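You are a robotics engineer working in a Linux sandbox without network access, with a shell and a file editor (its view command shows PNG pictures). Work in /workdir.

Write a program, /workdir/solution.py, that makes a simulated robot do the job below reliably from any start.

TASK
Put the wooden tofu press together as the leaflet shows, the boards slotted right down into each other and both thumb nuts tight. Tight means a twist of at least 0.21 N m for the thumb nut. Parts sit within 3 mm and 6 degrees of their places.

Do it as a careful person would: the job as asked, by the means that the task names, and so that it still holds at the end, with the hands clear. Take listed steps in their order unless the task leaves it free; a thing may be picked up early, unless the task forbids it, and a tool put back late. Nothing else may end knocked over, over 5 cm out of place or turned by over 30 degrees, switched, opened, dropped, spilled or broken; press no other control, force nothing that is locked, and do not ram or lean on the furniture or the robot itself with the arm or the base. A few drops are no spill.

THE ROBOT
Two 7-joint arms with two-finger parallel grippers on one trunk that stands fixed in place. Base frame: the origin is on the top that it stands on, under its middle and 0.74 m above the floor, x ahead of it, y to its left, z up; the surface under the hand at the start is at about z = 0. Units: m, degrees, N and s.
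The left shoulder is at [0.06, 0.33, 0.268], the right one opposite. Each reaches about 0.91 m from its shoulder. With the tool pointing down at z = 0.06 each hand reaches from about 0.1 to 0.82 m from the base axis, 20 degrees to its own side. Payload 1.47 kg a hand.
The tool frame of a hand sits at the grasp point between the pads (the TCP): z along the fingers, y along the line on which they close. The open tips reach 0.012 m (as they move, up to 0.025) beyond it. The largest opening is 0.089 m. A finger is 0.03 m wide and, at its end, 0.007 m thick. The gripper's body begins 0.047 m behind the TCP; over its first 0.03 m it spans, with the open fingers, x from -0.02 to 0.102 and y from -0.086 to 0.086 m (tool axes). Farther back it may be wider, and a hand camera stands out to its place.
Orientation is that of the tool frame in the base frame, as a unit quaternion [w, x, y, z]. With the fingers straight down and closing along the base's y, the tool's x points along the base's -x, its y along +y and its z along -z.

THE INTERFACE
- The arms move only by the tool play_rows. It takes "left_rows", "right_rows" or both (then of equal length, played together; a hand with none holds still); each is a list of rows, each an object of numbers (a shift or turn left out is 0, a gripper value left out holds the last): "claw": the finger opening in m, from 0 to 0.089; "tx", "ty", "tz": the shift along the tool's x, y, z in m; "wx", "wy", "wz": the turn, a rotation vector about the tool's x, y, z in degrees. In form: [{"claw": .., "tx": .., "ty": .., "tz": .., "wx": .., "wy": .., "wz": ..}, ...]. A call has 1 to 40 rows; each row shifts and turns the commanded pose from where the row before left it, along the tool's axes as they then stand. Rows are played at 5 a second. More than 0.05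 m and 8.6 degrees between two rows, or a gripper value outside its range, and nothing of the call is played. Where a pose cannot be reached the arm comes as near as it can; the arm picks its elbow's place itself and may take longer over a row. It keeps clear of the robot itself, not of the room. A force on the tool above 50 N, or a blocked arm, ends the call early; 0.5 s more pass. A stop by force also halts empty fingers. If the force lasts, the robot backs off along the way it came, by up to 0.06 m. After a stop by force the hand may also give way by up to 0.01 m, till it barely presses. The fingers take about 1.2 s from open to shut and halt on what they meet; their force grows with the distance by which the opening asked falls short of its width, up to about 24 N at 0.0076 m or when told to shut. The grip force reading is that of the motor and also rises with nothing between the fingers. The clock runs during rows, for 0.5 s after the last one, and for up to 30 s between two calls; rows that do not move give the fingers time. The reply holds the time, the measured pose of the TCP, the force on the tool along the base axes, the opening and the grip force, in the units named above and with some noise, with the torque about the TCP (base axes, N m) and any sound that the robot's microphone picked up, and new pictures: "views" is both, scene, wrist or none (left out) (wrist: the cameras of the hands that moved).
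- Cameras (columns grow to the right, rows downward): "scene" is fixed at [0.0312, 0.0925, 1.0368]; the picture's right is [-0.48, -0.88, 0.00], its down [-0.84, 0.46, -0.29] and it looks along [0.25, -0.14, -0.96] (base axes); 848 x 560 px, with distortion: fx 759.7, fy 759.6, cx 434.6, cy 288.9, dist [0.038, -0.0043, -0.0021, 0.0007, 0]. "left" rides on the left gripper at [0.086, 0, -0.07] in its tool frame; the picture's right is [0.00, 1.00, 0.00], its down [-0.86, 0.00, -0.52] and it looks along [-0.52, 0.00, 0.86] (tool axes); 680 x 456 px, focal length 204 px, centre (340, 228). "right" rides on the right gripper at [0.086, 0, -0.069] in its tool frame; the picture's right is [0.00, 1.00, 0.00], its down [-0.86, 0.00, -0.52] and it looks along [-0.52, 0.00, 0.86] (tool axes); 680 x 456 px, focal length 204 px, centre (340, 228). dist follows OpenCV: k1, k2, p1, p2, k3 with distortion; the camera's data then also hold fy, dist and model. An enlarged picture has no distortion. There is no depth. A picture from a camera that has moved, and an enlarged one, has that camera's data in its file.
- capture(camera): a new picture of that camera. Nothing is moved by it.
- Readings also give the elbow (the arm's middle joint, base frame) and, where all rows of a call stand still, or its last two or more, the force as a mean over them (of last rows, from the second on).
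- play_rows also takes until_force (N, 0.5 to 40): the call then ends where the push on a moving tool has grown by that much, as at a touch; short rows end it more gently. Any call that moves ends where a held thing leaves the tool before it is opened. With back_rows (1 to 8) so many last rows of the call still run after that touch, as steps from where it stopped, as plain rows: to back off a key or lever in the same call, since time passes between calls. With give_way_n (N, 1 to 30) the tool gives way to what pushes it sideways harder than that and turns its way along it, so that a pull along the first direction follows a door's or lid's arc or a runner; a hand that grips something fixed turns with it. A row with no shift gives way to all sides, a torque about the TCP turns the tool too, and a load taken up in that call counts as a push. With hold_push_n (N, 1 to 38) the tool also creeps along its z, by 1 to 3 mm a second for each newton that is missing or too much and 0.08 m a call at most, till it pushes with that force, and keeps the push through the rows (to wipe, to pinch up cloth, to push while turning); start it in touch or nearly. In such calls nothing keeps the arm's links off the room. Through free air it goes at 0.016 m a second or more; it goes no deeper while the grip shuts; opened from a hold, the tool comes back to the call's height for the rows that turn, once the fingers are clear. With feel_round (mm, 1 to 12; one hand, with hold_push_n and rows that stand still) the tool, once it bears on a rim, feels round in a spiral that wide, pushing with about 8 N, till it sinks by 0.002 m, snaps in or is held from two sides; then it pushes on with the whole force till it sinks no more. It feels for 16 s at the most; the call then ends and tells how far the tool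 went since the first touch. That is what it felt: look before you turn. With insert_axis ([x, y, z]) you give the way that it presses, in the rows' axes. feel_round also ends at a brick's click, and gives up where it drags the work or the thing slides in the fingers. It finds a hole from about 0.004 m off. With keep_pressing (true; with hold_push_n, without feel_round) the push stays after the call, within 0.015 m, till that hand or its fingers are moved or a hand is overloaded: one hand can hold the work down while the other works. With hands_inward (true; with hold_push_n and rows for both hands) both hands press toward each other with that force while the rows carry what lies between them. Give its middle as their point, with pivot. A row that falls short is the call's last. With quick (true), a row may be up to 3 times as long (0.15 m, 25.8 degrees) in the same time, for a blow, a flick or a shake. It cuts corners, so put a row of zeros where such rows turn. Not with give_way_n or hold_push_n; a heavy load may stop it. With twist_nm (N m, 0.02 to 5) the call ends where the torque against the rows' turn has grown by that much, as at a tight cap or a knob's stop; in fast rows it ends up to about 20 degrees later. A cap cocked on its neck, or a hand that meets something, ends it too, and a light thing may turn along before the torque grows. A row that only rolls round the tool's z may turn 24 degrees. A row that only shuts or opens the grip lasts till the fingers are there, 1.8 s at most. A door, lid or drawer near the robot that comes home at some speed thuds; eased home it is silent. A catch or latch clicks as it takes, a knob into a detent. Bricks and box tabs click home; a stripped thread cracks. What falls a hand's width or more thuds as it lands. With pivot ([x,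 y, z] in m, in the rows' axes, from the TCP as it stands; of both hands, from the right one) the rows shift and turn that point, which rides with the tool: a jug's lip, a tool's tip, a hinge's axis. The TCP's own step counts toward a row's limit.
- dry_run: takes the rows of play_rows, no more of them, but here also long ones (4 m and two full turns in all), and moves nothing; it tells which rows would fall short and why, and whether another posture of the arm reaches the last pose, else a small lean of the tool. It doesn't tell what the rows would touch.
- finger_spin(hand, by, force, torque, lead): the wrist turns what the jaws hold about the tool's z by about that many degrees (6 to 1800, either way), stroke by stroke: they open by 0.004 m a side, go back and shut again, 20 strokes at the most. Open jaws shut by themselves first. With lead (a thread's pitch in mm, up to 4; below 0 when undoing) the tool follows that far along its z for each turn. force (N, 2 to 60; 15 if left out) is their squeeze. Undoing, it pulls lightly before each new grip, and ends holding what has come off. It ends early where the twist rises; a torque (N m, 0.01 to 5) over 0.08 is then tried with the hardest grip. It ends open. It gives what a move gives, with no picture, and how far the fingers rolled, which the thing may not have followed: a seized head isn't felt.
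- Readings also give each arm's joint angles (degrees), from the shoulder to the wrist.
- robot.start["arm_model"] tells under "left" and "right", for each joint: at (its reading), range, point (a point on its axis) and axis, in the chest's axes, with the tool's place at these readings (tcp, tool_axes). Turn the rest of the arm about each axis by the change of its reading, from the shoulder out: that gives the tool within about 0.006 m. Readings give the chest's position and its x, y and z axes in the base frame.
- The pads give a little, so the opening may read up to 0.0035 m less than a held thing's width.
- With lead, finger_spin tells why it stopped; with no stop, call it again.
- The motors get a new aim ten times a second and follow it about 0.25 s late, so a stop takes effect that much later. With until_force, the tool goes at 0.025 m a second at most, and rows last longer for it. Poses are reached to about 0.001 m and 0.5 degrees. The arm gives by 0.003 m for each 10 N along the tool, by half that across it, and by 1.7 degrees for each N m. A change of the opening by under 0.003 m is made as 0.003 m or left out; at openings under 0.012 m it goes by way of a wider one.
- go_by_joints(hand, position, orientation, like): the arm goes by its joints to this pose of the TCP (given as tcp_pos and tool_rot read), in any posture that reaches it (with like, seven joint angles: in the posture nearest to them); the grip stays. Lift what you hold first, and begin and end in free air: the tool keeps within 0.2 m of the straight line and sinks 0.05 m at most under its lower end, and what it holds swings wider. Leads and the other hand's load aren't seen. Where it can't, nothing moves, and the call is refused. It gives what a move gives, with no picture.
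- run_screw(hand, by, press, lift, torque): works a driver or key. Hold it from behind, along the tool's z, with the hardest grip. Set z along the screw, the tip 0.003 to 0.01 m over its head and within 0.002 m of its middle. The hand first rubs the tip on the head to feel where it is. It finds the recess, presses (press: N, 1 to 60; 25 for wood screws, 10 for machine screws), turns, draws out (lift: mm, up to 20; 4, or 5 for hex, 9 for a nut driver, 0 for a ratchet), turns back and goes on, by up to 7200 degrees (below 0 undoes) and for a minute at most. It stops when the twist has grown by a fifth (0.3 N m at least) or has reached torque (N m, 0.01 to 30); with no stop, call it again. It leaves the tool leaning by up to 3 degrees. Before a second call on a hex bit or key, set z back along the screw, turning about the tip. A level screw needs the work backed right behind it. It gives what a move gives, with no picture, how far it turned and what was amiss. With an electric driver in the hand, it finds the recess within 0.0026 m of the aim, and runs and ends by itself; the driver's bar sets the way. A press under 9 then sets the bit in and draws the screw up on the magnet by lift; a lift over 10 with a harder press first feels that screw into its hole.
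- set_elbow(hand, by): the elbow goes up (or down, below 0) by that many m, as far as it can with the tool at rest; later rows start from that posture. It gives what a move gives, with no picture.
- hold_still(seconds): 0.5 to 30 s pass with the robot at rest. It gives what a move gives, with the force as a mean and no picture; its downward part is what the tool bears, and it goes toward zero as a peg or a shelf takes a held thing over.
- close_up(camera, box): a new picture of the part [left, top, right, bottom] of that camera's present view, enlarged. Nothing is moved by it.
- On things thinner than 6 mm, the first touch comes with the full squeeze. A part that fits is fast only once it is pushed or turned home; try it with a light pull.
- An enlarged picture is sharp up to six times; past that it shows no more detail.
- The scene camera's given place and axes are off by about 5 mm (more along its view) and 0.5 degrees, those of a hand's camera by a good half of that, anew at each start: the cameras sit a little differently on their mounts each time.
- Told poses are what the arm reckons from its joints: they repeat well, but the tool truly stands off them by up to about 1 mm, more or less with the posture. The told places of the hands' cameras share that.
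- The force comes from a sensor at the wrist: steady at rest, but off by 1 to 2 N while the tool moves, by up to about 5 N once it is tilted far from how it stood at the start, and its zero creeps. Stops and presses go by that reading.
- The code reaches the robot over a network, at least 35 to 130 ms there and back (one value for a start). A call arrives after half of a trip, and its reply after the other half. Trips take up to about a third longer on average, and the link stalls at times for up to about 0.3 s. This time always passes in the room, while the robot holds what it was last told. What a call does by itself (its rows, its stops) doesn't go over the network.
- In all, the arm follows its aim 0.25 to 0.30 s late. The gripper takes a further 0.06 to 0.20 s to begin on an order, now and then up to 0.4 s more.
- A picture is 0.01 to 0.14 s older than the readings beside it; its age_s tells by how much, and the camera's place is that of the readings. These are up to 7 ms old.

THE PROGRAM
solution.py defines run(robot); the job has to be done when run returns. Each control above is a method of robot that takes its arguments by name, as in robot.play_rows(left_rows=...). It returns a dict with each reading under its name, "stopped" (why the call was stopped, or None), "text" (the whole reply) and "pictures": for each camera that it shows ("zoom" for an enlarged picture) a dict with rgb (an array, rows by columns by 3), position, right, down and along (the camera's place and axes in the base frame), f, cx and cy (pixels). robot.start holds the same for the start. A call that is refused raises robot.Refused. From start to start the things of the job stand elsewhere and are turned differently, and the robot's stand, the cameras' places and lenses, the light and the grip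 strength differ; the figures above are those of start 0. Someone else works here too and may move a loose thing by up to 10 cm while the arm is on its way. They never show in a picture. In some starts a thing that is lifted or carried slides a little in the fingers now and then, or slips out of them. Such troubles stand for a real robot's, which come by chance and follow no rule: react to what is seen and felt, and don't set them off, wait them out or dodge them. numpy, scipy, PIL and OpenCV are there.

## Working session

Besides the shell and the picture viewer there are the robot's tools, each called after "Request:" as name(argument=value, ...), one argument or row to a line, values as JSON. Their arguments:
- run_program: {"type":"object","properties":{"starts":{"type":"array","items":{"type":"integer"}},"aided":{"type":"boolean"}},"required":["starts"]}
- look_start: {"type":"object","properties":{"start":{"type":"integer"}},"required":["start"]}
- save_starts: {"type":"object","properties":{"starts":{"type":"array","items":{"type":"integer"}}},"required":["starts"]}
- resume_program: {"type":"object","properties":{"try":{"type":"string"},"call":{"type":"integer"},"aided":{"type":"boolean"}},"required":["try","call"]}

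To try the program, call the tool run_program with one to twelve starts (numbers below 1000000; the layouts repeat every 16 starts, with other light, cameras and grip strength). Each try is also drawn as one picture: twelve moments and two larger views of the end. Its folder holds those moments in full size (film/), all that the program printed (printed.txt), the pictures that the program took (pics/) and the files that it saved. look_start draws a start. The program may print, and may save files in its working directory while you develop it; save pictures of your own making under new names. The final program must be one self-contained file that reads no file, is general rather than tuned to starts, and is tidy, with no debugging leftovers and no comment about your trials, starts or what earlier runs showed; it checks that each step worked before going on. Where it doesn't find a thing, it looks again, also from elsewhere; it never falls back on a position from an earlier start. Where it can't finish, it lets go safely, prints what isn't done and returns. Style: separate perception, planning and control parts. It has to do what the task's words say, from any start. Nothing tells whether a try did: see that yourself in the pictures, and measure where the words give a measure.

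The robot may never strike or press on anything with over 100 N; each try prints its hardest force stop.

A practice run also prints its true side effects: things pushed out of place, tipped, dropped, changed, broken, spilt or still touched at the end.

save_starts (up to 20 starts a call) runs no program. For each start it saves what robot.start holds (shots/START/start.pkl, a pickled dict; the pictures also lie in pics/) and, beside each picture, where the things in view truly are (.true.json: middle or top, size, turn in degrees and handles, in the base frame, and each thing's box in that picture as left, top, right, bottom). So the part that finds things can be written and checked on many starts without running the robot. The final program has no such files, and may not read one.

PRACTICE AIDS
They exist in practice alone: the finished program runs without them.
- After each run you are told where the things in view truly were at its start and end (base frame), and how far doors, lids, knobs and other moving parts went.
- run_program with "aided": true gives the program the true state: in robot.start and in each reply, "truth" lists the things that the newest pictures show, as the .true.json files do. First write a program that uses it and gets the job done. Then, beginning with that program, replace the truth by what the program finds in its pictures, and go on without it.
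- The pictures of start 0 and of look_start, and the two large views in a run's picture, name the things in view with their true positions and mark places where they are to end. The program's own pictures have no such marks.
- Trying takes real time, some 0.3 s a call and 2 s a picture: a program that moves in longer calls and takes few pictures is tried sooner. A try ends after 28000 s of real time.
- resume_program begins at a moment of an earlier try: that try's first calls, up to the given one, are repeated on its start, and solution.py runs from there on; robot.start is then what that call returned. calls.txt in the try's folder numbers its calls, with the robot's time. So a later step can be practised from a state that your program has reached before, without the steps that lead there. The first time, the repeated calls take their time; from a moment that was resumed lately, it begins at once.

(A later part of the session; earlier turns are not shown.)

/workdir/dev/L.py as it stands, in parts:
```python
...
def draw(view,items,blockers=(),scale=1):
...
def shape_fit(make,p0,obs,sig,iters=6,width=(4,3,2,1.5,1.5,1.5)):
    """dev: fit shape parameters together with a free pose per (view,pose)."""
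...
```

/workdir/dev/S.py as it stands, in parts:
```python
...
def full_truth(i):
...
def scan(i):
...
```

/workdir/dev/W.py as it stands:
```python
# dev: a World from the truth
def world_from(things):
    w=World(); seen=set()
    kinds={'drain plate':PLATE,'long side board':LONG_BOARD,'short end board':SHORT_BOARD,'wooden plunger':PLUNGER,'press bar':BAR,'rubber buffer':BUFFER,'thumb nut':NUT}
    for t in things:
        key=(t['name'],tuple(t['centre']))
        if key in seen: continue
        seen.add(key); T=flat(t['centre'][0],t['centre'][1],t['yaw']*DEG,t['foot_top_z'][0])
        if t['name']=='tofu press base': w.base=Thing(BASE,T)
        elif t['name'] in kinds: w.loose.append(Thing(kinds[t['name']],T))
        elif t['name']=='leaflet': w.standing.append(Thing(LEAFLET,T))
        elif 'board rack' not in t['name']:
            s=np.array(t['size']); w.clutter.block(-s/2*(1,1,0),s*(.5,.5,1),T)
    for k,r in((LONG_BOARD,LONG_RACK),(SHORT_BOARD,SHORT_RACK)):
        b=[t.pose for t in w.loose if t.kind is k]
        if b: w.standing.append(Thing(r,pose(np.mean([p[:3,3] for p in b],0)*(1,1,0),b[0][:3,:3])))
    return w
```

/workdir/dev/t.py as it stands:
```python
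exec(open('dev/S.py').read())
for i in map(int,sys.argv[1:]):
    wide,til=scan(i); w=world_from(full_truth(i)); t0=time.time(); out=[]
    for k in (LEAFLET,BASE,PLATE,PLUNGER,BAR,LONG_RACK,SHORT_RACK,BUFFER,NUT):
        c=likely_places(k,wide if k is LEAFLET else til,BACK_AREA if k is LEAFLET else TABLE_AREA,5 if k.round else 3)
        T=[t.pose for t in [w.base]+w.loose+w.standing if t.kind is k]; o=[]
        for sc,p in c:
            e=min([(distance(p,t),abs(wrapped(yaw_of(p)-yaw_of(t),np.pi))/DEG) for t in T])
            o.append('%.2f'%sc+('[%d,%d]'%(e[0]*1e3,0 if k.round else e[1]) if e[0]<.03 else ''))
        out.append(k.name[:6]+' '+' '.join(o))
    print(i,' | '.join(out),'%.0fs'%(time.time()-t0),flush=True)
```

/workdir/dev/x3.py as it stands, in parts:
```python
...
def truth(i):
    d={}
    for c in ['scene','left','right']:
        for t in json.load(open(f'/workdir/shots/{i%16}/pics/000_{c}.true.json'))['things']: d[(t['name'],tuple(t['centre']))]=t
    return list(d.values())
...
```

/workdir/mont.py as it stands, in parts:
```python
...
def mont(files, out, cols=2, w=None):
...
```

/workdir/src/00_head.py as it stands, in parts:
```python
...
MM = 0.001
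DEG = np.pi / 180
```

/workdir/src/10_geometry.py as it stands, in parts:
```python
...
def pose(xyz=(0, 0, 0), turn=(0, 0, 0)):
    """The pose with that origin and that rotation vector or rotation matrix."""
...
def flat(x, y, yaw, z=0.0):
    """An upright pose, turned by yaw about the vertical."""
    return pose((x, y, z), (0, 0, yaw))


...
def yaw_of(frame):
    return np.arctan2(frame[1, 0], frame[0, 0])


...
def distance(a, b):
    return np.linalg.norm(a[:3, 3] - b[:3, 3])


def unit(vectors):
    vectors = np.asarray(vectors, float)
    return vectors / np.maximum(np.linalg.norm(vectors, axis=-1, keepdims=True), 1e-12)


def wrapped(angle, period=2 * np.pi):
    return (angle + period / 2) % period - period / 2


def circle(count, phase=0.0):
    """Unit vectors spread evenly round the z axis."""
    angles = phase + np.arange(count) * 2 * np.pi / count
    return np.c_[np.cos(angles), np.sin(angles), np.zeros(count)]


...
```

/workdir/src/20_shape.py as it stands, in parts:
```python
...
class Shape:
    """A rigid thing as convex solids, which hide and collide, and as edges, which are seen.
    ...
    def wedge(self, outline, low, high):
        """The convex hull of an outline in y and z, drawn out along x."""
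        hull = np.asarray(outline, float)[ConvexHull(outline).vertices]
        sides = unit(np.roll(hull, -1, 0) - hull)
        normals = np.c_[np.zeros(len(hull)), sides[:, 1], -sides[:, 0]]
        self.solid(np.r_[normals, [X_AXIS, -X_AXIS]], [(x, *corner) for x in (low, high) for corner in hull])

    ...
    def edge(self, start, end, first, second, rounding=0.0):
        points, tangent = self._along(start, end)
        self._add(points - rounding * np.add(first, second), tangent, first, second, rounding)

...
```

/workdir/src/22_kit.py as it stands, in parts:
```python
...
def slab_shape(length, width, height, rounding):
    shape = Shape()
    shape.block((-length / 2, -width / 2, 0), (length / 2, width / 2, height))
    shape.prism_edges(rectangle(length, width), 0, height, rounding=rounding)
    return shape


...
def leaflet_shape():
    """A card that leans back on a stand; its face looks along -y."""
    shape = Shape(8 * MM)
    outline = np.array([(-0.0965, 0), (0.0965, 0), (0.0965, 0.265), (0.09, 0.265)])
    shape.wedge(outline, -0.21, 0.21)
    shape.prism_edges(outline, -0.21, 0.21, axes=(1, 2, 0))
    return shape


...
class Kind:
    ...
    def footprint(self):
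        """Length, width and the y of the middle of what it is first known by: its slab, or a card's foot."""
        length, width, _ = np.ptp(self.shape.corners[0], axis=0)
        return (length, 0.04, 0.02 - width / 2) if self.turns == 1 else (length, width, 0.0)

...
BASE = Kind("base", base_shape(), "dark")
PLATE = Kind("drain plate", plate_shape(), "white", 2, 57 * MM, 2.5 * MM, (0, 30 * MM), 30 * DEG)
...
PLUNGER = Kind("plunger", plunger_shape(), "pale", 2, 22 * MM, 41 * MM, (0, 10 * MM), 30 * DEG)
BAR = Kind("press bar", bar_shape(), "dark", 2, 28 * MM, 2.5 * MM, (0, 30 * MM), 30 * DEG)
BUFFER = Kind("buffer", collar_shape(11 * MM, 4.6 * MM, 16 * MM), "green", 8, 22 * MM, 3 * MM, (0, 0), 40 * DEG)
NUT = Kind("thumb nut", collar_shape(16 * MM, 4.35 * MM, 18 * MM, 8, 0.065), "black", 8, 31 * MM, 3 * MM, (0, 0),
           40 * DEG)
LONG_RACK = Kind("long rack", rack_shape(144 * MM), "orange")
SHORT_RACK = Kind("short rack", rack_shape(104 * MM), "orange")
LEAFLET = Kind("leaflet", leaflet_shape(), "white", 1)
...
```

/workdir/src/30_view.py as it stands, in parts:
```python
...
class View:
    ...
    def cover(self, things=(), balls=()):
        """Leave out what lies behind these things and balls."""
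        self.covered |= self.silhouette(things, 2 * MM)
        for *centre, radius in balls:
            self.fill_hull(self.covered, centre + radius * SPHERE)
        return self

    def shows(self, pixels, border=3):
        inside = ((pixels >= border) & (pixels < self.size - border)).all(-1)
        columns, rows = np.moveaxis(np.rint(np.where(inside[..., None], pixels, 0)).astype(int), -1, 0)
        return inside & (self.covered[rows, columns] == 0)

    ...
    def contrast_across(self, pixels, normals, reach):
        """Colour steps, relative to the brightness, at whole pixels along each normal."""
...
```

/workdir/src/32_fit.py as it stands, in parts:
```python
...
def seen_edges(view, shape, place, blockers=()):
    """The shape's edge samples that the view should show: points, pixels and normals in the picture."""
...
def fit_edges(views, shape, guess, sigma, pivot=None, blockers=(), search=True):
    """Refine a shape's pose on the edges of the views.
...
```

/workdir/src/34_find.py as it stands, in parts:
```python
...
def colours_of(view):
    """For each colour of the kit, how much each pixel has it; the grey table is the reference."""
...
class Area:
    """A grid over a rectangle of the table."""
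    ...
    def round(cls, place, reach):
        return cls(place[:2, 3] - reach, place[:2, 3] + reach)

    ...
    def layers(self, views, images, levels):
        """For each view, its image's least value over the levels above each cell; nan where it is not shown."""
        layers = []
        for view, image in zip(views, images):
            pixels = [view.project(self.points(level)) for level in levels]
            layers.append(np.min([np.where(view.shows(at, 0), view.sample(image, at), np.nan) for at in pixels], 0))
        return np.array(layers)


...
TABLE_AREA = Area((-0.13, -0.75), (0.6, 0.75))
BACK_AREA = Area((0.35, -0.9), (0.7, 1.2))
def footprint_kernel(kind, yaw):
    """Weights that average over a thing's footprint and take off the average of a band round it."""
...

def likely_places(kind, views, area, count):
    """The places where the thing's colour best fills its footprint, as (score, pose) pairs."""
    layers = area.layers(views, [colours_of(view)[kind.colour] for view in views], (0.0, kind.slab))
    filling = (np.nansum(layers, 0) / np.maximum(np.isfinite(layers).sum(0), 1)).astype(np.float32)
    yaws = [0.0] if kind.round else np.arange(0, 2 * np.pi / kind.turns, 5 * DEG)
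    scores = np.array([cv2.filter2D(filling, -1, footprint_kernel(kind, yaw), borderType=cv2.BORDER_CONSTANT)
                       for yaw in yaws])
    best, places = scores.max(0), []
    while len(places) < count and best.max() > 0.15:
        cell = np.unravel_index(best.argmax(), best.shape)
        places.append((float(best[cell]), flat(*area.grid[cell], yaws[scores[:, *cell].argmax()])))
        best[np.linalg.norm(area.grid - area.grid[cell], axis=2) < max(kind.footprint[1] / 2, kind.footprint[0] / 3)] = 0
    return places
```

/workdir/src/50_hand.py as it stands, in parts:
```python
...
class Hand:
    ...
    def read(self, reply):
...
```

```bash
cd /workdir; sed -i 's/inside = ((pixels >= border) & (pixels < self.size - border)).all(-1)/inside = ((pixels >= border) \& (pixels <= self.size - 1 - border)).all(-1)/' src/30_view.py; sed -i 's/view.shows(at, 0)/view.shows(at, -0.49)/' src/34_find.py
export OMP_NUM_THREADS=1; python3 dev/t.py 0 1 2 3 4 5 6 7 > /tmp/o1 & python3 dev/t.py 8 9 10 11 12 13 14 15 > /tmp/o2; wait; cat /tmp/o1 /tmp/o2
```

```text
0 leafle 0.39 0.39 0.36 | base 0.84[1,1] 0.47 0.46 | drain  0.67[0,1] 0.64 0.58 | plunge 0.88[2,1] 0.55 0.44 | press  0.88[4,0] 0.57 0.56 | long r 0.75[3,0] 0.60 0.56 | short  0.73[2,0] 0.61 0.60 | buffer 0.67[3,0] 0.63[1,0] 0.22[10,0] 0.18[12,0] 0.17[10,0] | thumb  0.64[4,0] 0.52 0.49 0.48 0.44[6,0] 4s
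1 leafle 0.52 0.45 0.45 | base 0.80[7,0] 0.43 0.36 | drain  0.70[4,0] 0.67 0.59 | plunge 0.83[4,3] 0.48 0.44[29,3] | press  0.81[6,1] 0.53 0.53 | long r 0.75[6,1] 0.60 0.55 | short  0.74[4,1] 0.62 0.62 | buffer 0.81[2,0] 0.67[7,0] 0.31[3,0] 0.21[13,0] | thumb  0.70[3,0] 0.70[2,0] 0.57 0.54 0.43 4s
2 leafle 0.39 0.38 0.33 | base 0.87[1,0] 0.48 0.47 | drain  0.76[2,0] 0.66 0.59 | plunge 0.86[3,3] 0.40 0.40 | press  0.89[1,1] 0.56 0.52 | long r 0.72[1,0] 0.54 0.52 | short  0.68[0,0] 0.63 0.62 | buffer 0.83[1,0] 0.77[2,0] 0.18[11,0] 0.15[13,0] | thumb  0.61[5,0] 0.60 0.49 0.46[6,0] 0.45 4s
3 leafle 0.45 0.43 0.40 | base 0.81[0,0] 0.43 0.43 | drain  0.66 0.63[3,0] 0.57 | plunge 0.80[2,0] 0.47 0.39 | press  0.83[0,0] 0.51 0.51 | long r 0.72[2,1] 0.57 0.56 | short  0.71[3,4] 0.60 0.60 | buffer 0.64[3,0] 0.63[1,0] 0.24[9,0] 0.18[11,0] 0.17[10,0] | thumb  0.57[4,0] 0.56[6,0] 0.51 0.46 0.45 3s
4 leafle 0.33 0.32 0.32 | base 0.82[0,1] 0.43 0.43 | drain  0.74[2,0] 0.64 0.62 | plunge 0.87[3,2] 0.47 0.44 | press  0.82[0,0] 0.52 0.51 | long r 0.75[1,1] 0.68 0.54 | short  0.77[1,0] 0.63 0.57 | buffer 0.76[2,0] 0.76[1,0] 0.19[10,0] 0.19[12,0] 0.18[10,0] | thumb  0.58[5,0] 0.52 0.45 0.45 0.39[5,0] 3s
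5 leafle 0.41 0.40 0.38 | base 0.84[3,0] 0.46 0.44 | drain  0.74[3,2] 0.74 0.71 | plunge 0.83[3,2] 0.46 0.39 | press  0.88[4,0] 0.54 0.54 | long r 0.74[4,0] 0.57 0.56 | short  0.72[3,0] 0.61 0.57 | buffer 0.82[3,0] 0.78[2,0] 0.19[12,0] 0.16 0.16[14,0] | thumb  0.66[4,0] 0.59[4,0] 0.58 0.44 0.44 4s
6 leafle 0.40 0.38 0.34 | base 0.81[1,0] 0.46 0.43 | drain  0.76[0,1] 0.70 0.70 | plunge 0.81[1,0] 0.46 0.39 | press  0.90[2,0] 0.57 0.54 | long r 0.72[1,0] 0.54 0.53 | short  0.64[3,2] 0.63 0.61 | buffer 0.83[2,0] 0.80[0,0] 0.20[9,0] 0.19[10,0] 0.16[10,0] | thumb  0.75[2,0] 0.67[3,0] 0.53 0.48 0.46 4s
7 leafle 0.45 0.40 0.40 | base 0.81[2,1] 0.47 0.45 | drain  0.70[3,1] 0.61 0.52 | plunge 0.83[1,1] 0.49 0.44 | press  0.90[1,0] 0.58 0.54 | long r 0.75[2,0] 0.56 0.53 | short  0.70[1,1] 0.62 0.60 | buffer 0.76[2,0] 0.54[1,0] 0.26[10,0] 0.22[9,0] | thumb  0.67[5,0] 0.52 0.51 0.45 0.43 4s
8 leafle 0.48 0.46 0.44 | base 0.84[2,1] 0.43 0.39 | drain  0.77[2,1] 0.62 0.53 | plunge 0.88[2,0] 0.52 0.46 | press  0.93[1,0] 0.56 0.56 | long r 0.68[3,3] 0.57 0.48 | short  0.74[2,0] 0.63 0.58 | buffer 0.90[2,0] 0.85[1,0] 0.18[11,0] 0.15[9,0] | thumb  0.70[3,0] 0.51[4,0] 0.44 0.44 0.43 4s
9 leafle 0.42 0.38 0.34 | base 0.82[4,0] 0.43 0.43 | drain  0.76[4,1] 0.47 0.47 | plunge 0.89[1,2] 0.50 0.49 | press  0.80[1,1] 0.51 0.50 | long r 0.76[3,0] 0.60 0.55 | short  0.77[5,1] 0.64 0.61 | buffer 0.82[0,0] 0.81[3,0] 0.21[11,0] 0.18 | thumb  0.51 0.49[2,0] 0.48 0.44 0.41 4s
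10 leafle 0.45 0.38[28,4] 0.35 | base 0.84[1,0] 0.46 0.45 | drain  0.63 0.62[1,0] 0.57 | plunge 0.84[3,3] 0.44 0.42 | press  0.89[1,1] 0.55 0.54 | long r 0.66[2,2] 0.65 0.43 | short  0.78[2,1] 0.57 0.55 | buffer 0.73[2,0] 0.73[0,0] 0.17[9,0] 0.17[11,0] 0.15[11,0] | thumb  0.75[4,0] 0.47 0.44[2,0] 0.41 0.39 4s
11 leafle 0.38 0.37 0.34 | base 0.76[1,1] 0.45 0.44 | drain  0.86[2,0] 0.69 0.60 | plunge 0.97[1,0] 0.61 0.51 | press  0.90[2,0] 0.58 0.54 | long r 0.69[2,2] 0.63 0.58 | short  0.62[4,1] 0.59 0.59 | buffer 0.88[3,0] 0.63[6,0] 0.19[14,0] | thumb  0.89[5,0] 0.86[5,0] 0.52 0.47 0.45 3s
12 leafle 0.41 0.37 0.37 | base 0.86[0,0] 0.46 0.46 | drain  0.71 0.70[1,0] 0.53 | plunge 0.87[1,0] 0.43 0.40 | press  0.86[1,0] 0.55 0.54 | long r 0.75[0,1] 0.65 0.55 | short  0.81[1,3] 0.64 0.64 | buffer 0.85[1,0] 0.81[1,0] 0.22[10,0] 0.21[10,0] | thumb  0.64[3,0] 0.58 0.53 0.50 0.46 3s
13 leafle 0.34 0.34 0.33 | base 0.85[2,0] 0.46 0.45 | drain  0.77[3,2] 0.60 0.54 | plunge 0.82[0,1] 0.45 0.39 | press  0.81[1,0] 0.48 0.45 | long r 0.72[1,2] 0.53 0.51 | short  0.63[1,2] 0.62 0.62 | buffer 0.76[2,0] 0.66[1,0] 0.21[12,0] 0.19[12,0] | thumb  0.53[1,0] 0.47 0.46 0.44 0.39 4s
14 leafle 0.42[17,8] 0.38 0.31 | base 0.83[2,0] 0.45 0.43 | drain  0.74[6,0] 0.44 0.41 | plunge 0.88[1,0] 0.52 0.45 | press  0.80[2,1] 0.52 0.51 | long r 0.74[2,1] 0.58 0.56 | short  0.70[1,3] 0.63 0.61 | buffer 0.80[2,0] 0.76[2,0] 0.22[10,0] 0.17[10,0] | thumb  0.60[2,0] 0.55 0.51[1,0] 0.47 0.42 4s
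15 leafle 0.44 0.38 0.38 | base 0.81[3,1] 0.42 0.41 | drain  0.76[2,0] 0.51 0.43 | plunge 0.91[2,0] 0.48 0.48 | press  0.80[2,1] 0.53 0.52 | long r 0.80[0,0] 0.64 0.56 | short  0.79[2,3] 0.64 0.61 | buffer 0.78[2,0] 0.76[3,0] 0.19[9,0] 0.18[10,0] | thumb  0.65[3,0] 0.53 0.44 0.42 0.41 4s
```

```bash
cd /workdir; cat > dev/t.py <<'E'
exec(open('dev/S.py').read())
ims=[]
for i in (0,4,9,13):
    wide,til=scan(i); w=world_from(full_truth(i))
    for v in wide:
        L=[t for t in w.standing if t.kind is LEAFLET][0]
        a=draw(v,[(LEAFLET.shape,L.pose)])[:300]; b=cv2.cvtColor((colours_of(v)['white']*255*(1-v.covered)).astype(np.uint8),cv2.COLOR_GRAY2BGR)[:300]
        ims+=[a,b]
mont(ims,'pics/a.png',4,480)
E
python3 dev/t.py
```

```text
(no output)
```

View /workdir/pics/a.png

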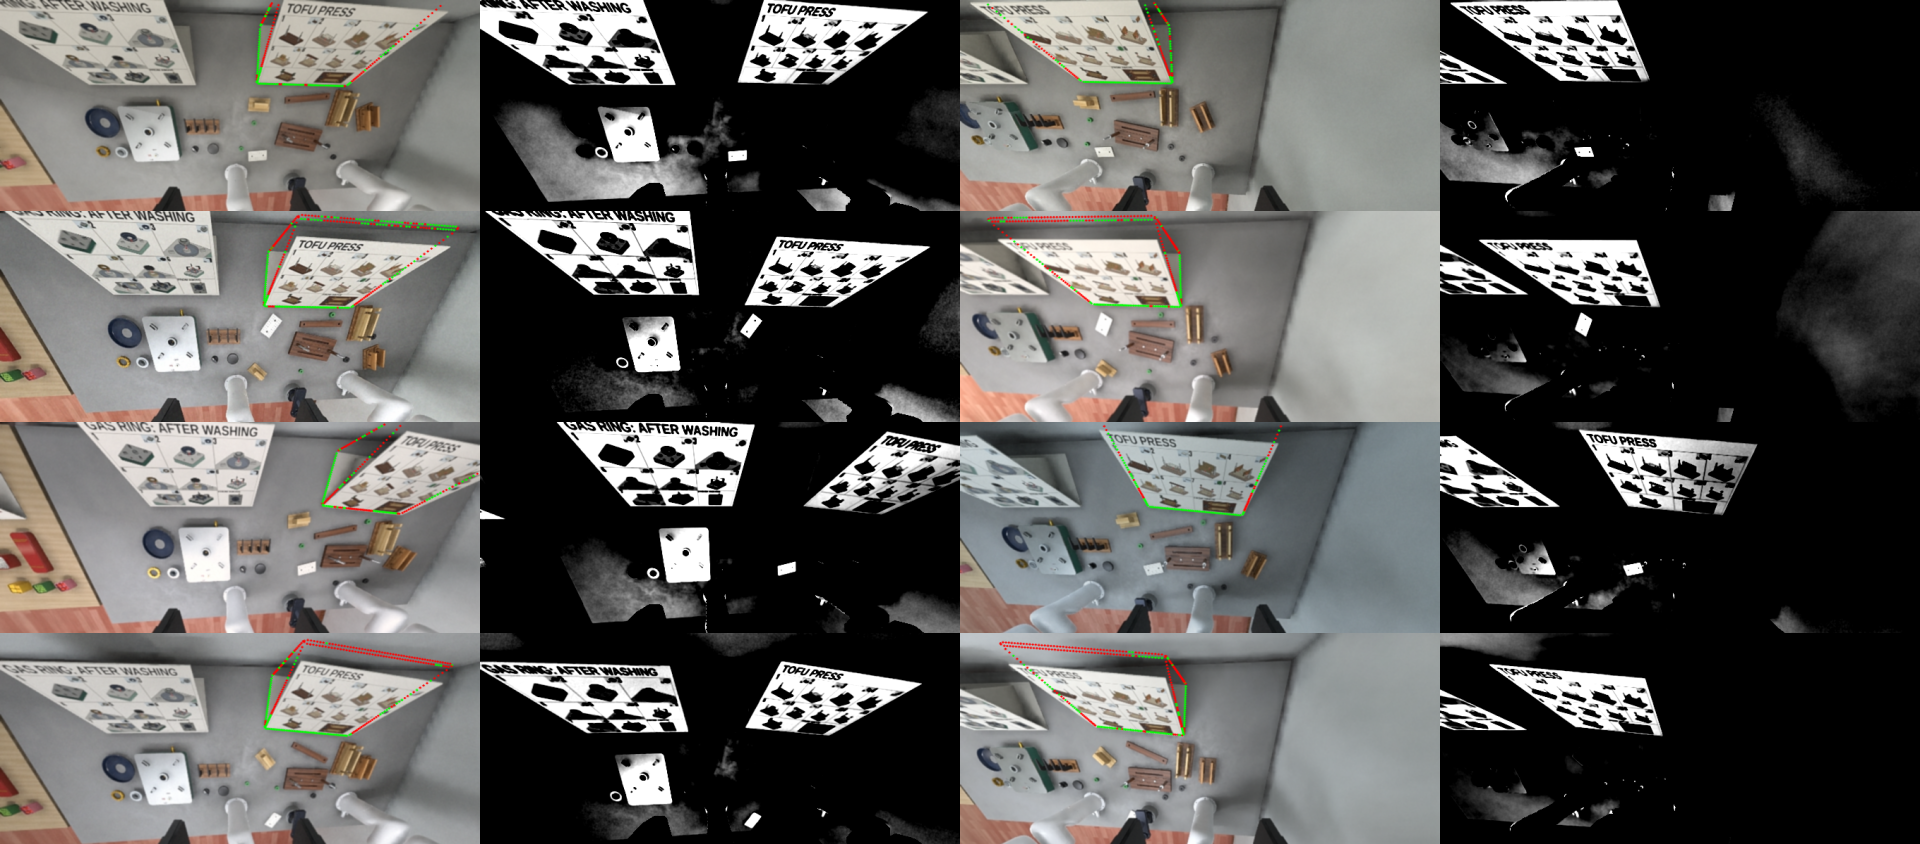

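```bash
cd /workdir; cat > dev/t.py <<'E'
exec(open('dev/S.py').read())
def card(p):
    hw,y0,y1,h=p; s=Shape(8*MM); n=unit((0,-h,y1-y0))
    c=[(-hw,y0,0),(hw,y0,0),(hw,y1,h),(-hw,y1,h)]
    for a,b in zip(c,c[1:]+c[:1]): s.edge(a,b,n,n)
    return s
obs=[]
for i in (0,2,4,9,13):
    wide,til=scan(i); w=world_from(full_truth(i)); L=[t for t in w.standing if t.kind is LEAFLET][0]
    obs+=[(v,L.pose) for v in wide]
best=[]
for y1 in np.arange(-.04,.09,.003):
  for h in (.25,.258,.265):
    sh=card((.21,-.0965,y1,h)); sc=[]
    for v,T in obs:
        pts,pix,n=seen_edges(v,sh,T); sc+=list(v.contrast_across(pix,n,1)[1].max(1))
    best.append((np.mean(sc),y1,h))
best.sort(reverse=True); print(best[:3])
p,sd,poses=shape_fit(card,np.array([.21,-.0965,best[0][1],best[0][2]]),obs,[.001]*3+[.002]*3); print(p*1e3,sd*1e3)
print([t for t in truth(0) if t['name']=='leaflet'])
E
python3 dev/t.py
```

```text
[(np.float32(0.61711437), np.float64(0.056000000000000084), 0.265), (np.float32(0.56793857), np.float64(0.05300000000000008), 0.265), (np.float32(0.56482667), np.float64(0.05900000000000009), 0.258)]
[211.375 -96.87   55.092 267.513] [0.229 0.341 0.399 0.559]
[{'name': 'leaflet', 'centre': [0.606, 0.021, 0.133], 'size': [0.42, 0.193, 0.265], 'yaw': -91.0, 'tilt': 0, 'foot_top_z': [0.0, 0.265], 'box': [284, 213, 538, 369]}]
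```

```bash
cd /workdir; python3 - <<'E'
s=open('src/22_kit.py').read()
a=s.index("    outline = np.array([(-0.0965, 0)"); b=s.index("    return shape",a)
s=s[:a]+"""    half, foot, top, height = 0.211, -0.097, 0.055, 0.267
    shape.wedge([(foot, 0), (-foot, 0), (-foot, height), (top, height)], -half, half)
    card = np.array([(-half, foot, 0), (half, foot, 0), (half, top, height), (-half, top, height)])
    facing = unit((0, -height, top - foot))
    for start, end in zip(card, np.roll(card, -1, 0)):
        shape.edge(start, end, facing, facing)
"""+s[b:]
s=s.replace("return (length, 0.04, 0.02 - width / 2)","return (length, 0.012, 0.006 - width / 2)")
open('src/22_kit.py','w').write(s)
E
cat >> src/34_find.py <<'E'


def find(kind, views, area, blockers=(), count=3):
    """Fits of the thing at its likeliest places, as (merit, fit) pairs, the best first."""
    sigma = [5 * MM, 5 * MM, 0.5 * MM, 0, 0, 20 * DEG * (kind is NUT) if kind.round else 2.5 * DEG]
    found = []
    for score, place in likely_places(kind, views, area, count):
        fit = fit_edges(views, kind.shape, place, sigma, None, blockers)
        found.append((score * fit.support, fit))
    return sorted(found, key=lambda pair: -pair[0])
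E
cat > dev/t.py <<'E'
exec(open('dev/S.py').read())
for i in map(int,sys.argv[1:]):
    wide,til=scan(i); w=world_from(full_truth(i)); t0=time.time(); out=[]
    for k in (LEAFLET,BASE,PLATE,PLUNGER,BAR,LONG_RACK,SHORT_RACK,BUFFER,NUT):
        c=find(k,wide if k is LEAFLET else til,BACK_AREA if k is LEAFLET else TABLE_AREA,(),8 if k is NUT else 3)
        T=[t.pose for t in [w.base]+w.loose+w.standing if t.kind is k]; o=[]
        for sc,f in c[:4 if k is NUT else 3 if k.round else 2]:
            p=f.pose
            e=min([(distance(p,t),abs(wrapped(yaw_of(p)-yaw_of(t),np.pi))/DEG) for t in T])
            o.append('%d/%d'%(sc*100,f.support*100)+('[%d,%d]'%(e[0]*1e3,0 if k.round else e[1]) if e[0]<.03 else ''))
        out.append(k.name[:3]+' '+' '.join(o))
        for sc,f in c[:2 if k.round else 1]:
            for v in til: v.cover([(k.shape,f.pose)])
    print(i,' | '.join(out),'%.0fs'%(time.time()-t0),flush=True)
E
export OMP_NUM_THREADS=1; python3 dev/t.py 0 1 2 3 4 5 6 7 > /tmp/o1 & python3 dev/t.py 8 9 10 11 12 13 14 15 > /tmp/o2; wait; cat /tmp/o1 /tmp/o2
```

```text
0 lea 24/59 13/30 | bas 49/58[3,0] 13/28 | dra 54/81[4,0] 8/16 | plu 66/76[3,0] 25/46[24,0] | pre 73/82[3,0] 32/57 | lon 58/77[4,0] 33/56 | sho 50/69[5,0] 22/47 | buf 42/64[5,0] 40/63[4,0] 13/62[5,0] | thu 28/66[3,0] 28/44[3,0] 25/53 23/44 6s
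1 lea 44/95 22/47 | bas 56/70[5,0] 14/34 | dra 40/58[2,0] 9/16 | plu 53/64[2,0] 15/34[27,0] | pre 64/79[5,0] 27/52 | lon 50/67[3,0] 34/57 | sho 54/73[4,0] 19/41 | buf 48/60[2,0] 43/64[8,0] 22/72[1,0] | thu 38/55[3,0] 37/53[4,0] 22/51 20/52 6s
2 lea 32/57 23/53 | bas 65/75[1,0] 20/43 | dra 41/55[4,0] 25/37 | plu 77/89[3,0] 11/27[27,89] | pre 56/63[3,0] 19/38 | lon 42/58[1,0] 23/43 | sho 40/58[1,0] 25/48 | buf 49/63[5,0] 47/57[3,0] 10/55[4,0] | thu 33/54[6,0] 26/44 23/57[1,0] 22/50 6s
3 lea 14/35 12/22 | bas 60/74[2,0] 14/34 | dra 47/74[4,0] 13/23 | plu 50/63[3,0] 9/20 | pre 61/73[2,0] 22/44 | lon 51/71[1,0] 29/52 | sho 47/66[1,0] 24/49 | buf 40/64[3,0] 39/61[4,0] 17/70[3,0] | thu 31/55[6,0] 29/57 28/49[5,0] 16/37 6s
4 lea 13/36 11/30 | bas 56/68[2,0] 14/33 | dra 52/71[3,0] 20/31 | plu 61/70[2,0] 16/36[21,0] | pre 46/57[3,0] 16/32 | lon 53/70[5,0] 34/51 | sho 48/62[1,0] 28/52 | buf 46/61[3,0] 43/57[3,0] 10/57[3,0] | thu 33/58[3,0] 26/50 21/55[4,0] 15/33 6s
5 lea 16/44 14/38 | bas 56/67[4,0] 16/36 | dra 57/76[5,0] 17/24 | plu 51/61[5,1] 18/47 | pre 57/65[5,0] 22/40 | lon 55/73[3,0] 20/36 | sho 45/62[3,0] 17/35 | buf 51/63[5,0] 50/64[2,0] 11/62[4,0] | thu 45/69[4,0] 38/65[3,0] 30/52 16/38 7s
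6 lea 25/56 20/48 | bas 46/57[2,0] 14/31 | dra 48/63[2,0] 10/14 | plu 48/59[2,1] 12/26[29,84] | pre 53/59[2,0] 19/37 | lon 41/56[3,0] 26/49 | sho 40/61[2,0] 23/42 | buf 52/65[2,0] 51/62[2,0] 12/62[2,0] | thu 51/68[1,0] 45/66[1,0] 29/55 14/31 7s
7 lea 41/99 20/47 | bas 53/66[2,0] 14/30 | dra 44/62[4,0] 11/23 | plu 46/55[2,0] 16/33[27,1] | pre 64/71[1,0] 33/58 | lon 51/68[2,0] 25/45 | sho 51/73[1,0] 18/38 | buf 61/75[3,0] 45/60[2,0] 15/63[3,0] | thu 32/49[1,0] 27/54 19/37 15/35 7s
8 lea 27/63 20/44 | bas 74/87[2,0] 16/37 | dra 54/70[2,0] 11/18 | plu 80/91[2,0] 13/28 | pre 77/83[1,0] 31/56 | lon 44/65[2,0] 26/45 | sho 49/67[1,0] 10/24 | buf 72/81[2,0] 69/81[1,0] 14/80[1,0] | thu 43/62[2,0] 29/58[2,0] 20/45 19/46 6s
9 lea 15/41 11/26 | bas 59/73[0,0] 17/41 | dra 49/65[3,0] 21/44 | plu 65/73[0,0] 17/34 | pre 55/69[0,0] 17/33 | lon 64/82[0,0] 32/54 | sho 56/73[4,0] 25/48 | buf 51/63[1,0] 50/61[0,0] 10/49[3,0] | thu 43/88[1,0] 23/46 20/46 14/39 6s
10 lea 28/65 22/50 | bas 61/73[3,0] 15/32 | dra 38/55[0,0] 15/24 | plu 64/77[3,0] 13/31[29,88] | pre 56/63[2,0] 23/44 | lon 47/72[3,0] 27/42 | sho 52/67[3,0] 15/38 | buf 46/63[3,0] 46/63[3,0] 9/56[2,0] | thu 47/62[4,0] 29/58[2,0] 26/55 14/40 6s
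11 lea 13/33 10/24 | bas 66/86[3,0] 21/48 | dra 75/87[2,0] 40/68 | plu 85/88[1,0] 15/30 | pre 88/98[2,0] 36/68 | lon 49/68[0,0] 30/52 | sho 41/66[6,0] 24/41 | buf 74/84[3,0] 55/88[4,0] 17/88[4,0] | thu 67/79[5,0] 65/73[5,0] 28/54 17/37 5s
12 lea 13/31 13/34[20,10] | bas 54/63[2,0] 14/30 | dra 50/72[0,0] 18/25 | plu 66/76[1,0] 18/43[21,0] | pre 56/65[2,0] 16/30 | lon 50/66[4,0] 30/46 | sho 58/72[3,0] 26/49 | buf 56/66[1,0] 55/68[2,0] 13/62[2,0] | thu 35/55[2,0] 29/51 27/68[0,0] 25/46 6s
13 lea 29/58 21/57 | bas 59/70[2,0] 16/36 | dra 63/83[1,0] 20/34 | plu 52/63[2,0] 12/31 | pre 62/77[1,0] 26/57 | lon 61/85[1,0] 21/42 | sho 34/55[1,0] 19/37 | buf 48/65[1,0] 43/56[4,0] 10/56[4,0] | thu 29/55[1,0] 22/48 19/42 11/34 6s
14 lea 10/26 10/28 | bas 62/74[1,0] 16/39 | dra 39/53[1,2] 15/38[27,0] | plu 54/61[2,0] 14/28 | pre 58/72[3,0] 25/49 | lon 41/56[3,0] 31/54 | sho 47/68[1,0] 28/52 | buf 53/66[1,0] 47/62[3,0] 10/48[5,0] | thu 43/84[0,0] 34/57[1,0] 29/53 21/45 6s
15 lea 15/39 11/27 | bas 64/80[1,0] 16/39 | dra 69/92[1,0] 19/35 | plu 67/74[2,0] 14/30 | pre 62/77[2,0] 23/44 | lon 56/71[1,0] 31/49 | sho 51/65[1,0] 30/55 | buf 56/73[1,0] 43/57[2,0] 11/56[2,0] | thu 33/51[1,0] 26/50 16/38 14/41 6s
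```

```bash
cd /workdir; python3 - <<'E'
s=open('src/34_find.py').read()
a=s.index("def likely_places")
s=s[:a]+'''def likely_places(kind, views, area, count):
    """The places where the thing's colour best fills its footprint, as (score, pose) pairs."""
    layers = area.layers(views, [colours_of(view)[kind.colour] for view in views], (0.0, kind.slab))
    filling = (np.nansum(layers, 0) / np.maximum(np.isfinite(layers).sum(0), 1)).astype(np.float32)
    yaws = [0] if kind.round else np.arange(-115, -64, 2) * DEG if kind is LEAFLET else np.arange(0, 180, 5) * DEG
    scores = np.array([cv2.filter2D(filling, -1, footprint_kernel(kind, yaw), borderType=cv2.BORDER_CONSTANT)
                       for yaw in yaws])
    best, places = scores.max(0), []
    while len(places) < count and best.max() > 0.15:
        cell = np.unravel_index(best.argmax(), best.shape)
        places.append((float(best[cell]), flat(*area.grid[cell], yaws[scores[:, *cell].argmax()])))
        best[np.linalg.norm(area.grid - area.grid[cell], axis=2) < np.clip(kind.footprint[1], 0.022, 0.05)] = 0
    return places


def fit_from_afar(kind, views, place, blockers=(), doubt=6 * MM):
    """Fit a standing thing in each camera by itself, since far views disagree, and keep the best fit."""
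    sigma = [doubt, doubt, 0.5 * MM, 0, 0, 20 * DEG * (kind is NUT) if kind.round else doubt / 0.14]
    fits = [(fit_edges(list(group), kind.shape, place, sigma, None, blockers), np.linalg.norm(eye - place[:3, 3]))
            for eye, group in itertools.groupby(views, lambda view: tuple(view.eye.round(2)))]
    return max(fits, key=lambda pair: pair[0].count * pair[0].support / pair[1])[0]


def find(kind, views, area, blockers=(), count=3):
    """Fits of the thing at its likeliest places, as (merit, fit) pairs, the best first."""
    fits = [(score, fit_from_afar(kind, views, place, blockers)) for score, place in likely_places(kind, views, area, count)]
    return sorted([(score * fit.support ** 2, fit) for score, fit in fits], key=lambda pair: -pair[0])
'''
open('src/34_find.py','w').write(s)
E
export OMP_NUM_THREADS=1; python3 dev/t.py 0 1 2 3 4 5 6 7 > /tmp/o1 & python3 dev/t.py 8 9 10 11 12 13 14 15 > /tmp/o2; wait; cat /tmp/o1 /tmp/o2
```

```text
0 lea 37/100 22/77 | bas 67/89[3,0] 11/47 | dra 59/93[4,0] 0/11 | plu 67/87[3,0] 17/68 | pre 86/99[4,0] 45/78[23,0] | lon 55/85[3,0] 25/64 | sho 49/82[5,0] 12/49 | buf 60/95[3,0] 53/92[3,0] | thu 46/85[3,0] 33/87[3,0] 14/63 14/55 5s
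1 lea 40/100 40/100 | bas 69/92[6,0] 12/49 | dra 56/90[2,0] 0/11 | plu 67/90[2,0] 16/66 | pre 59/85[2,0] 31/67 | lon 34/68[3,1] 20/58 | sho 43/76[4,0] 12/51 | buf 62/87[5,0] 55/90[1,0] | thu 54/88[5,0] 51/86[3,0] 14/57 13/49 6s
2 lea 36/100 35/98 | bas 71/90[0,0] 13/50 | dra 58/87[4,0] 1/19 | plu 53/78[3,0] 7/50 | pre 84/97[3,0] 39/74[24,0] | lon 46/79[1,0] 16/56 | sho 42/78[1,0] 14/52 | buf 64/91[5,0] 63/87[4,0] | thu 43/84[6,0] 29/83[1,0] 16/52 5/36 5s
3 lea 32/100[2,0] 18/77 | bas 63/88[2,0] 12/48 | dra 52/91[4,0] 5/30 | plu 54/82[3,0] 13/59 | pre 83/100[2,0] 39/77[21,0] | lon 66/96[0,0] 23/65 | sho 55/87[1,0] 9/43 | buf 56/94[3,0] 54/93[3,0] | thu 46/89[2,0] 39/84[2,0] 15/65 12/50 6s
4 lea 30/100 20/80 | bas 64/88[2,0] 12/48 | dra 62/91[3,0] 7/33 | plu 68/88[2,0] 6/44 | pre 44/73[1,0] 22/57[23,0] | lon 60/90[0,0] 25/61 | sho 67/94[1,0] 12/47 | buf 60/89[1,0] 47/78[3,0] | thu 40/86[2,0] 27/83[1,0] 21/63 9/51 6s
5 lea 35/100 35/100[4,0] | bas 79/96[4,0] 14/53 | dra 70/96[2,0] 1/12 | plu 74/95[2,0] 19/69 | pre 86/98[5,0] 37/72[24,0] | lon 28/61[3,0] 16/53 | sho 41/76[3,0] 11/47 | buf 64/88[2,0] 63/90[2,0] 3/47 | thu 50/87[4,0] 42/85[4,0] 16/53 15/64 6s
6 lea 41/100 40/100 | bas 69/92[1,0] 15/54 | dra 42/75[2,0] 26/61 | plu 62/88[2,0] 9/52 | pre 82/95[2,0] 36/71[21,0] | lon 55/86[1,0] 23/65 | sho 50/88[2,0] 12/47 | buf 60/86[2,0] 60/85[2,0] 3/46 | thu 53/84[1,0] 49/85[1,0] 18/59 8/49 6s
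7 lea 39/100 38/100 | bas 71/94[3,0] 13/48 | dra 46/81[1,0] 4/30 | plu 65/89[2,0] 21/75 | pre 87/98[2,0] 44/77[22,0] | lon 30/63[2,0] 19/61 | sho 46/81[1,0] 9/44 | buf 62/93[3,0] 51/82[2,0] | thu 49/85[2,0] 29/88 16/56 11/48 5s
8 lea 38/100 38/100 | bas 76/94[2,0] 14/51 | dra 60/88[2,0] 28/67 | plu 81/96[2,0] 7/48 | pre 91/99[2,0] 43/75[25,0] | lon 42/79[3,0] 18/57 | sho 35/68[1,0] 1/22 | buf 68/89[2,0] 63/84[2,0] | thu 48/83[3,0] 32/79[1,0] 21/80 9/47[29,0] 5s
9 lea 30/92 16/65 | bas 72/94[0,0] 15/54 | dra 53/84[4,0] 26/71 | plu 78/94[3,0] 5/40 | pre 77/98[0,0] 30/68 | lon 67/93[1,0] 27/67 | sho 61/89[2,0] 13/51 | buf 64/88[0,0] 62/87[1,0] 2/36 | thu 38/87[1,0] 18/60 10/53 8/41 5s
10 lea 39/100 15/63 | bas 65/88[3,0] 17/55 | dra 57/90[4,0] 0/10 | plu 74/94[3,0] 8/47 | pre 84/97[1,0] 36/71[28,0] | lon 46/83[3,0] 18/52 | sho 67/93[2,0] 2/23 | buf 63/92[3,0] 62/92[3,0] | thu 62/90[4,0] 36/85[2,0] 13/54 8/45 5s
11 lea 25/78 13/57 | bas 57/86[3,0] 14/51 | dra 65/87[2,0] 27/67 | plu 75/88[1,0] 10/53 | pre 87/98[2,0] 35/69[18,0] | lon 33/67[10,0] 16/52 | sho 27/66[6,0] 10/41 | buf 63/84[3,0] 49/88[4,0] | thu 54/80[5,0] 47/73[5,0] 14/53 6/39 5s
12 lea 21/79 21/78 | bas 81/97[2,0] 16/55 | dra 65/96[0,0] 11/46 | plu 67/88[2,0] 13/60 | pre 83/98[2,0] 36/73[19,0] | lon 36/69[5,0] 27/64 | sho 61/87[1,0] 11/47 | buf 64/89[0,0] 58/82[2,0] | thu 43/82[0,0] 31/88[0,0] 16/52 14/52 6s
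13 lea 26/100 26/100 | bas 74/93[2,0] 15/52 | dra 63/90[1,0] 4/31 | plu 74/95[0,0] 13/63 | pre 77/98[1,0] 39/78[20,0] | lon 46/80[3,0] 18/59 | sho 42/82[2,0] 12/48 | buf 61/89[0,0] 57/86[1,0] | thu 36/83[3,0] 11/49 5/37 4/37 6s
14 lea 10/67 8/60 | bas 77/96[1,0] 14/51 | dra 64/93[1,0] 6/37 | plu 72/90[2,0] 14/63 | pre 78/98[3,0] 37/74[21,0] | lon 39/72[3,0] 27/69 | sho 56/89[1,0] 16/55 | buf 67/91[2,0] 54/84[3,0] | thu 43/85[1,0] 37/85[0,0] 22/64 9/46 6s
15 lea 11/56 10/53 | bas 64/89[1,0] 13/50 | dra 74/98[1,0] 17/65 | plu 62/82[2,0] 7/47 | pre 70/93[2,0] 34/73[28,0] | lon 61/87[1,0] 21/58 | sho 44/75[1,0] 17/56 | buf 68/93[1,0] 48/80[2,0] | thu 43/81[2,0] 19/60 10/48 8/48 5s
```

```bash
cd /workdir; cat > dev/t3.py <<'E'
exec(open('dev/S.py').read())
for i in (0,1,9,14):
    wide,til=scan(i); w=world_from(full_truth(i)); L=[t for t in w.standing if t.kind is LEAFLET][0]
    print(i,L.pose[:2,3],yaw_of(L.pose)/DEG,[(round(s,2),p[:2,3],round(yaw_of(p)/DEG)) for s,p in likely_places(LEAFLET,wide,BACK_AREA,4)])
ims=[]
for i in (7,8,9,13,15):
    wide,til=scan(i); w=world_from(full_truth(i))
    layers=WORK_AREA.layers(til,[colours_of(v)['black'] for v in til],(0,.017)); f=np.nansum(layers,0)/np.isfinite(layers).sum(0).clip(1)
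    im=cv2.cvtColor((f*255).astype(np.uint8),cv2.COLOR_GRAY2BGR); im[~np.isfinite(layers).any(0)]=(80,0,0); im=cv2.resize(im,None,fx=2,fy=2)
    px=lambda p:tuple(((p[:2,3]-WORK_AREA.low)/Area.CELL*2).astype(int)[::-1].tolist())
    for t in w.loose:
        if t.kind is NUT: cv2.circle(im,px(t.pose),20,(0,255,0))
    for m,fit in find(NUT,til,TABLE_AREA,(),8): cv2.putText(im,'%d'%(m*100),px(fit.pose),0,.5,(0,0,255),1)
    ims.append(im)
mont(ims,'pics/a.png',2,0)
E
python3 dev/t3.py
```

```text
0 [0.606 0.021] -91.0 [(0.38, array([0.645, 0.8  ]), -91), (0.37, array([0.645, 0.777]), -91), (0.37, array([0.603, 0.71 ]), -89), (0.37, array([0.603, 0.675]), -89)]
1 [0.593 0.089] -90.0 [(0.41, array([0.6  , 0.715]), -89), (0.41, array([0.6  , 0.693]), -89), (0.39, array([0.6  , 0.737]), -89), (0.39, array([0.6 , 0.67]), -89)]
9 [ 0.58  -0.292] -95.0 [(0.37, array([0.642, 0.52 ]), -91), (0.37, array([0.642, 0.57 ]), -91), (0.36, array([0.642, 0.543]), -91), (0.35, array([0.645, 0.602]), -91)]
14 [ 0.589 -0.016] -98.0 [(0.24, array([0.597, 0.042]), -99), (0.23, array([0.593, 0.012]), -99), (0.22, array([0.603, 0.073]), -99), (0.22, array([ 0.59, -0.01]), -99)]
```

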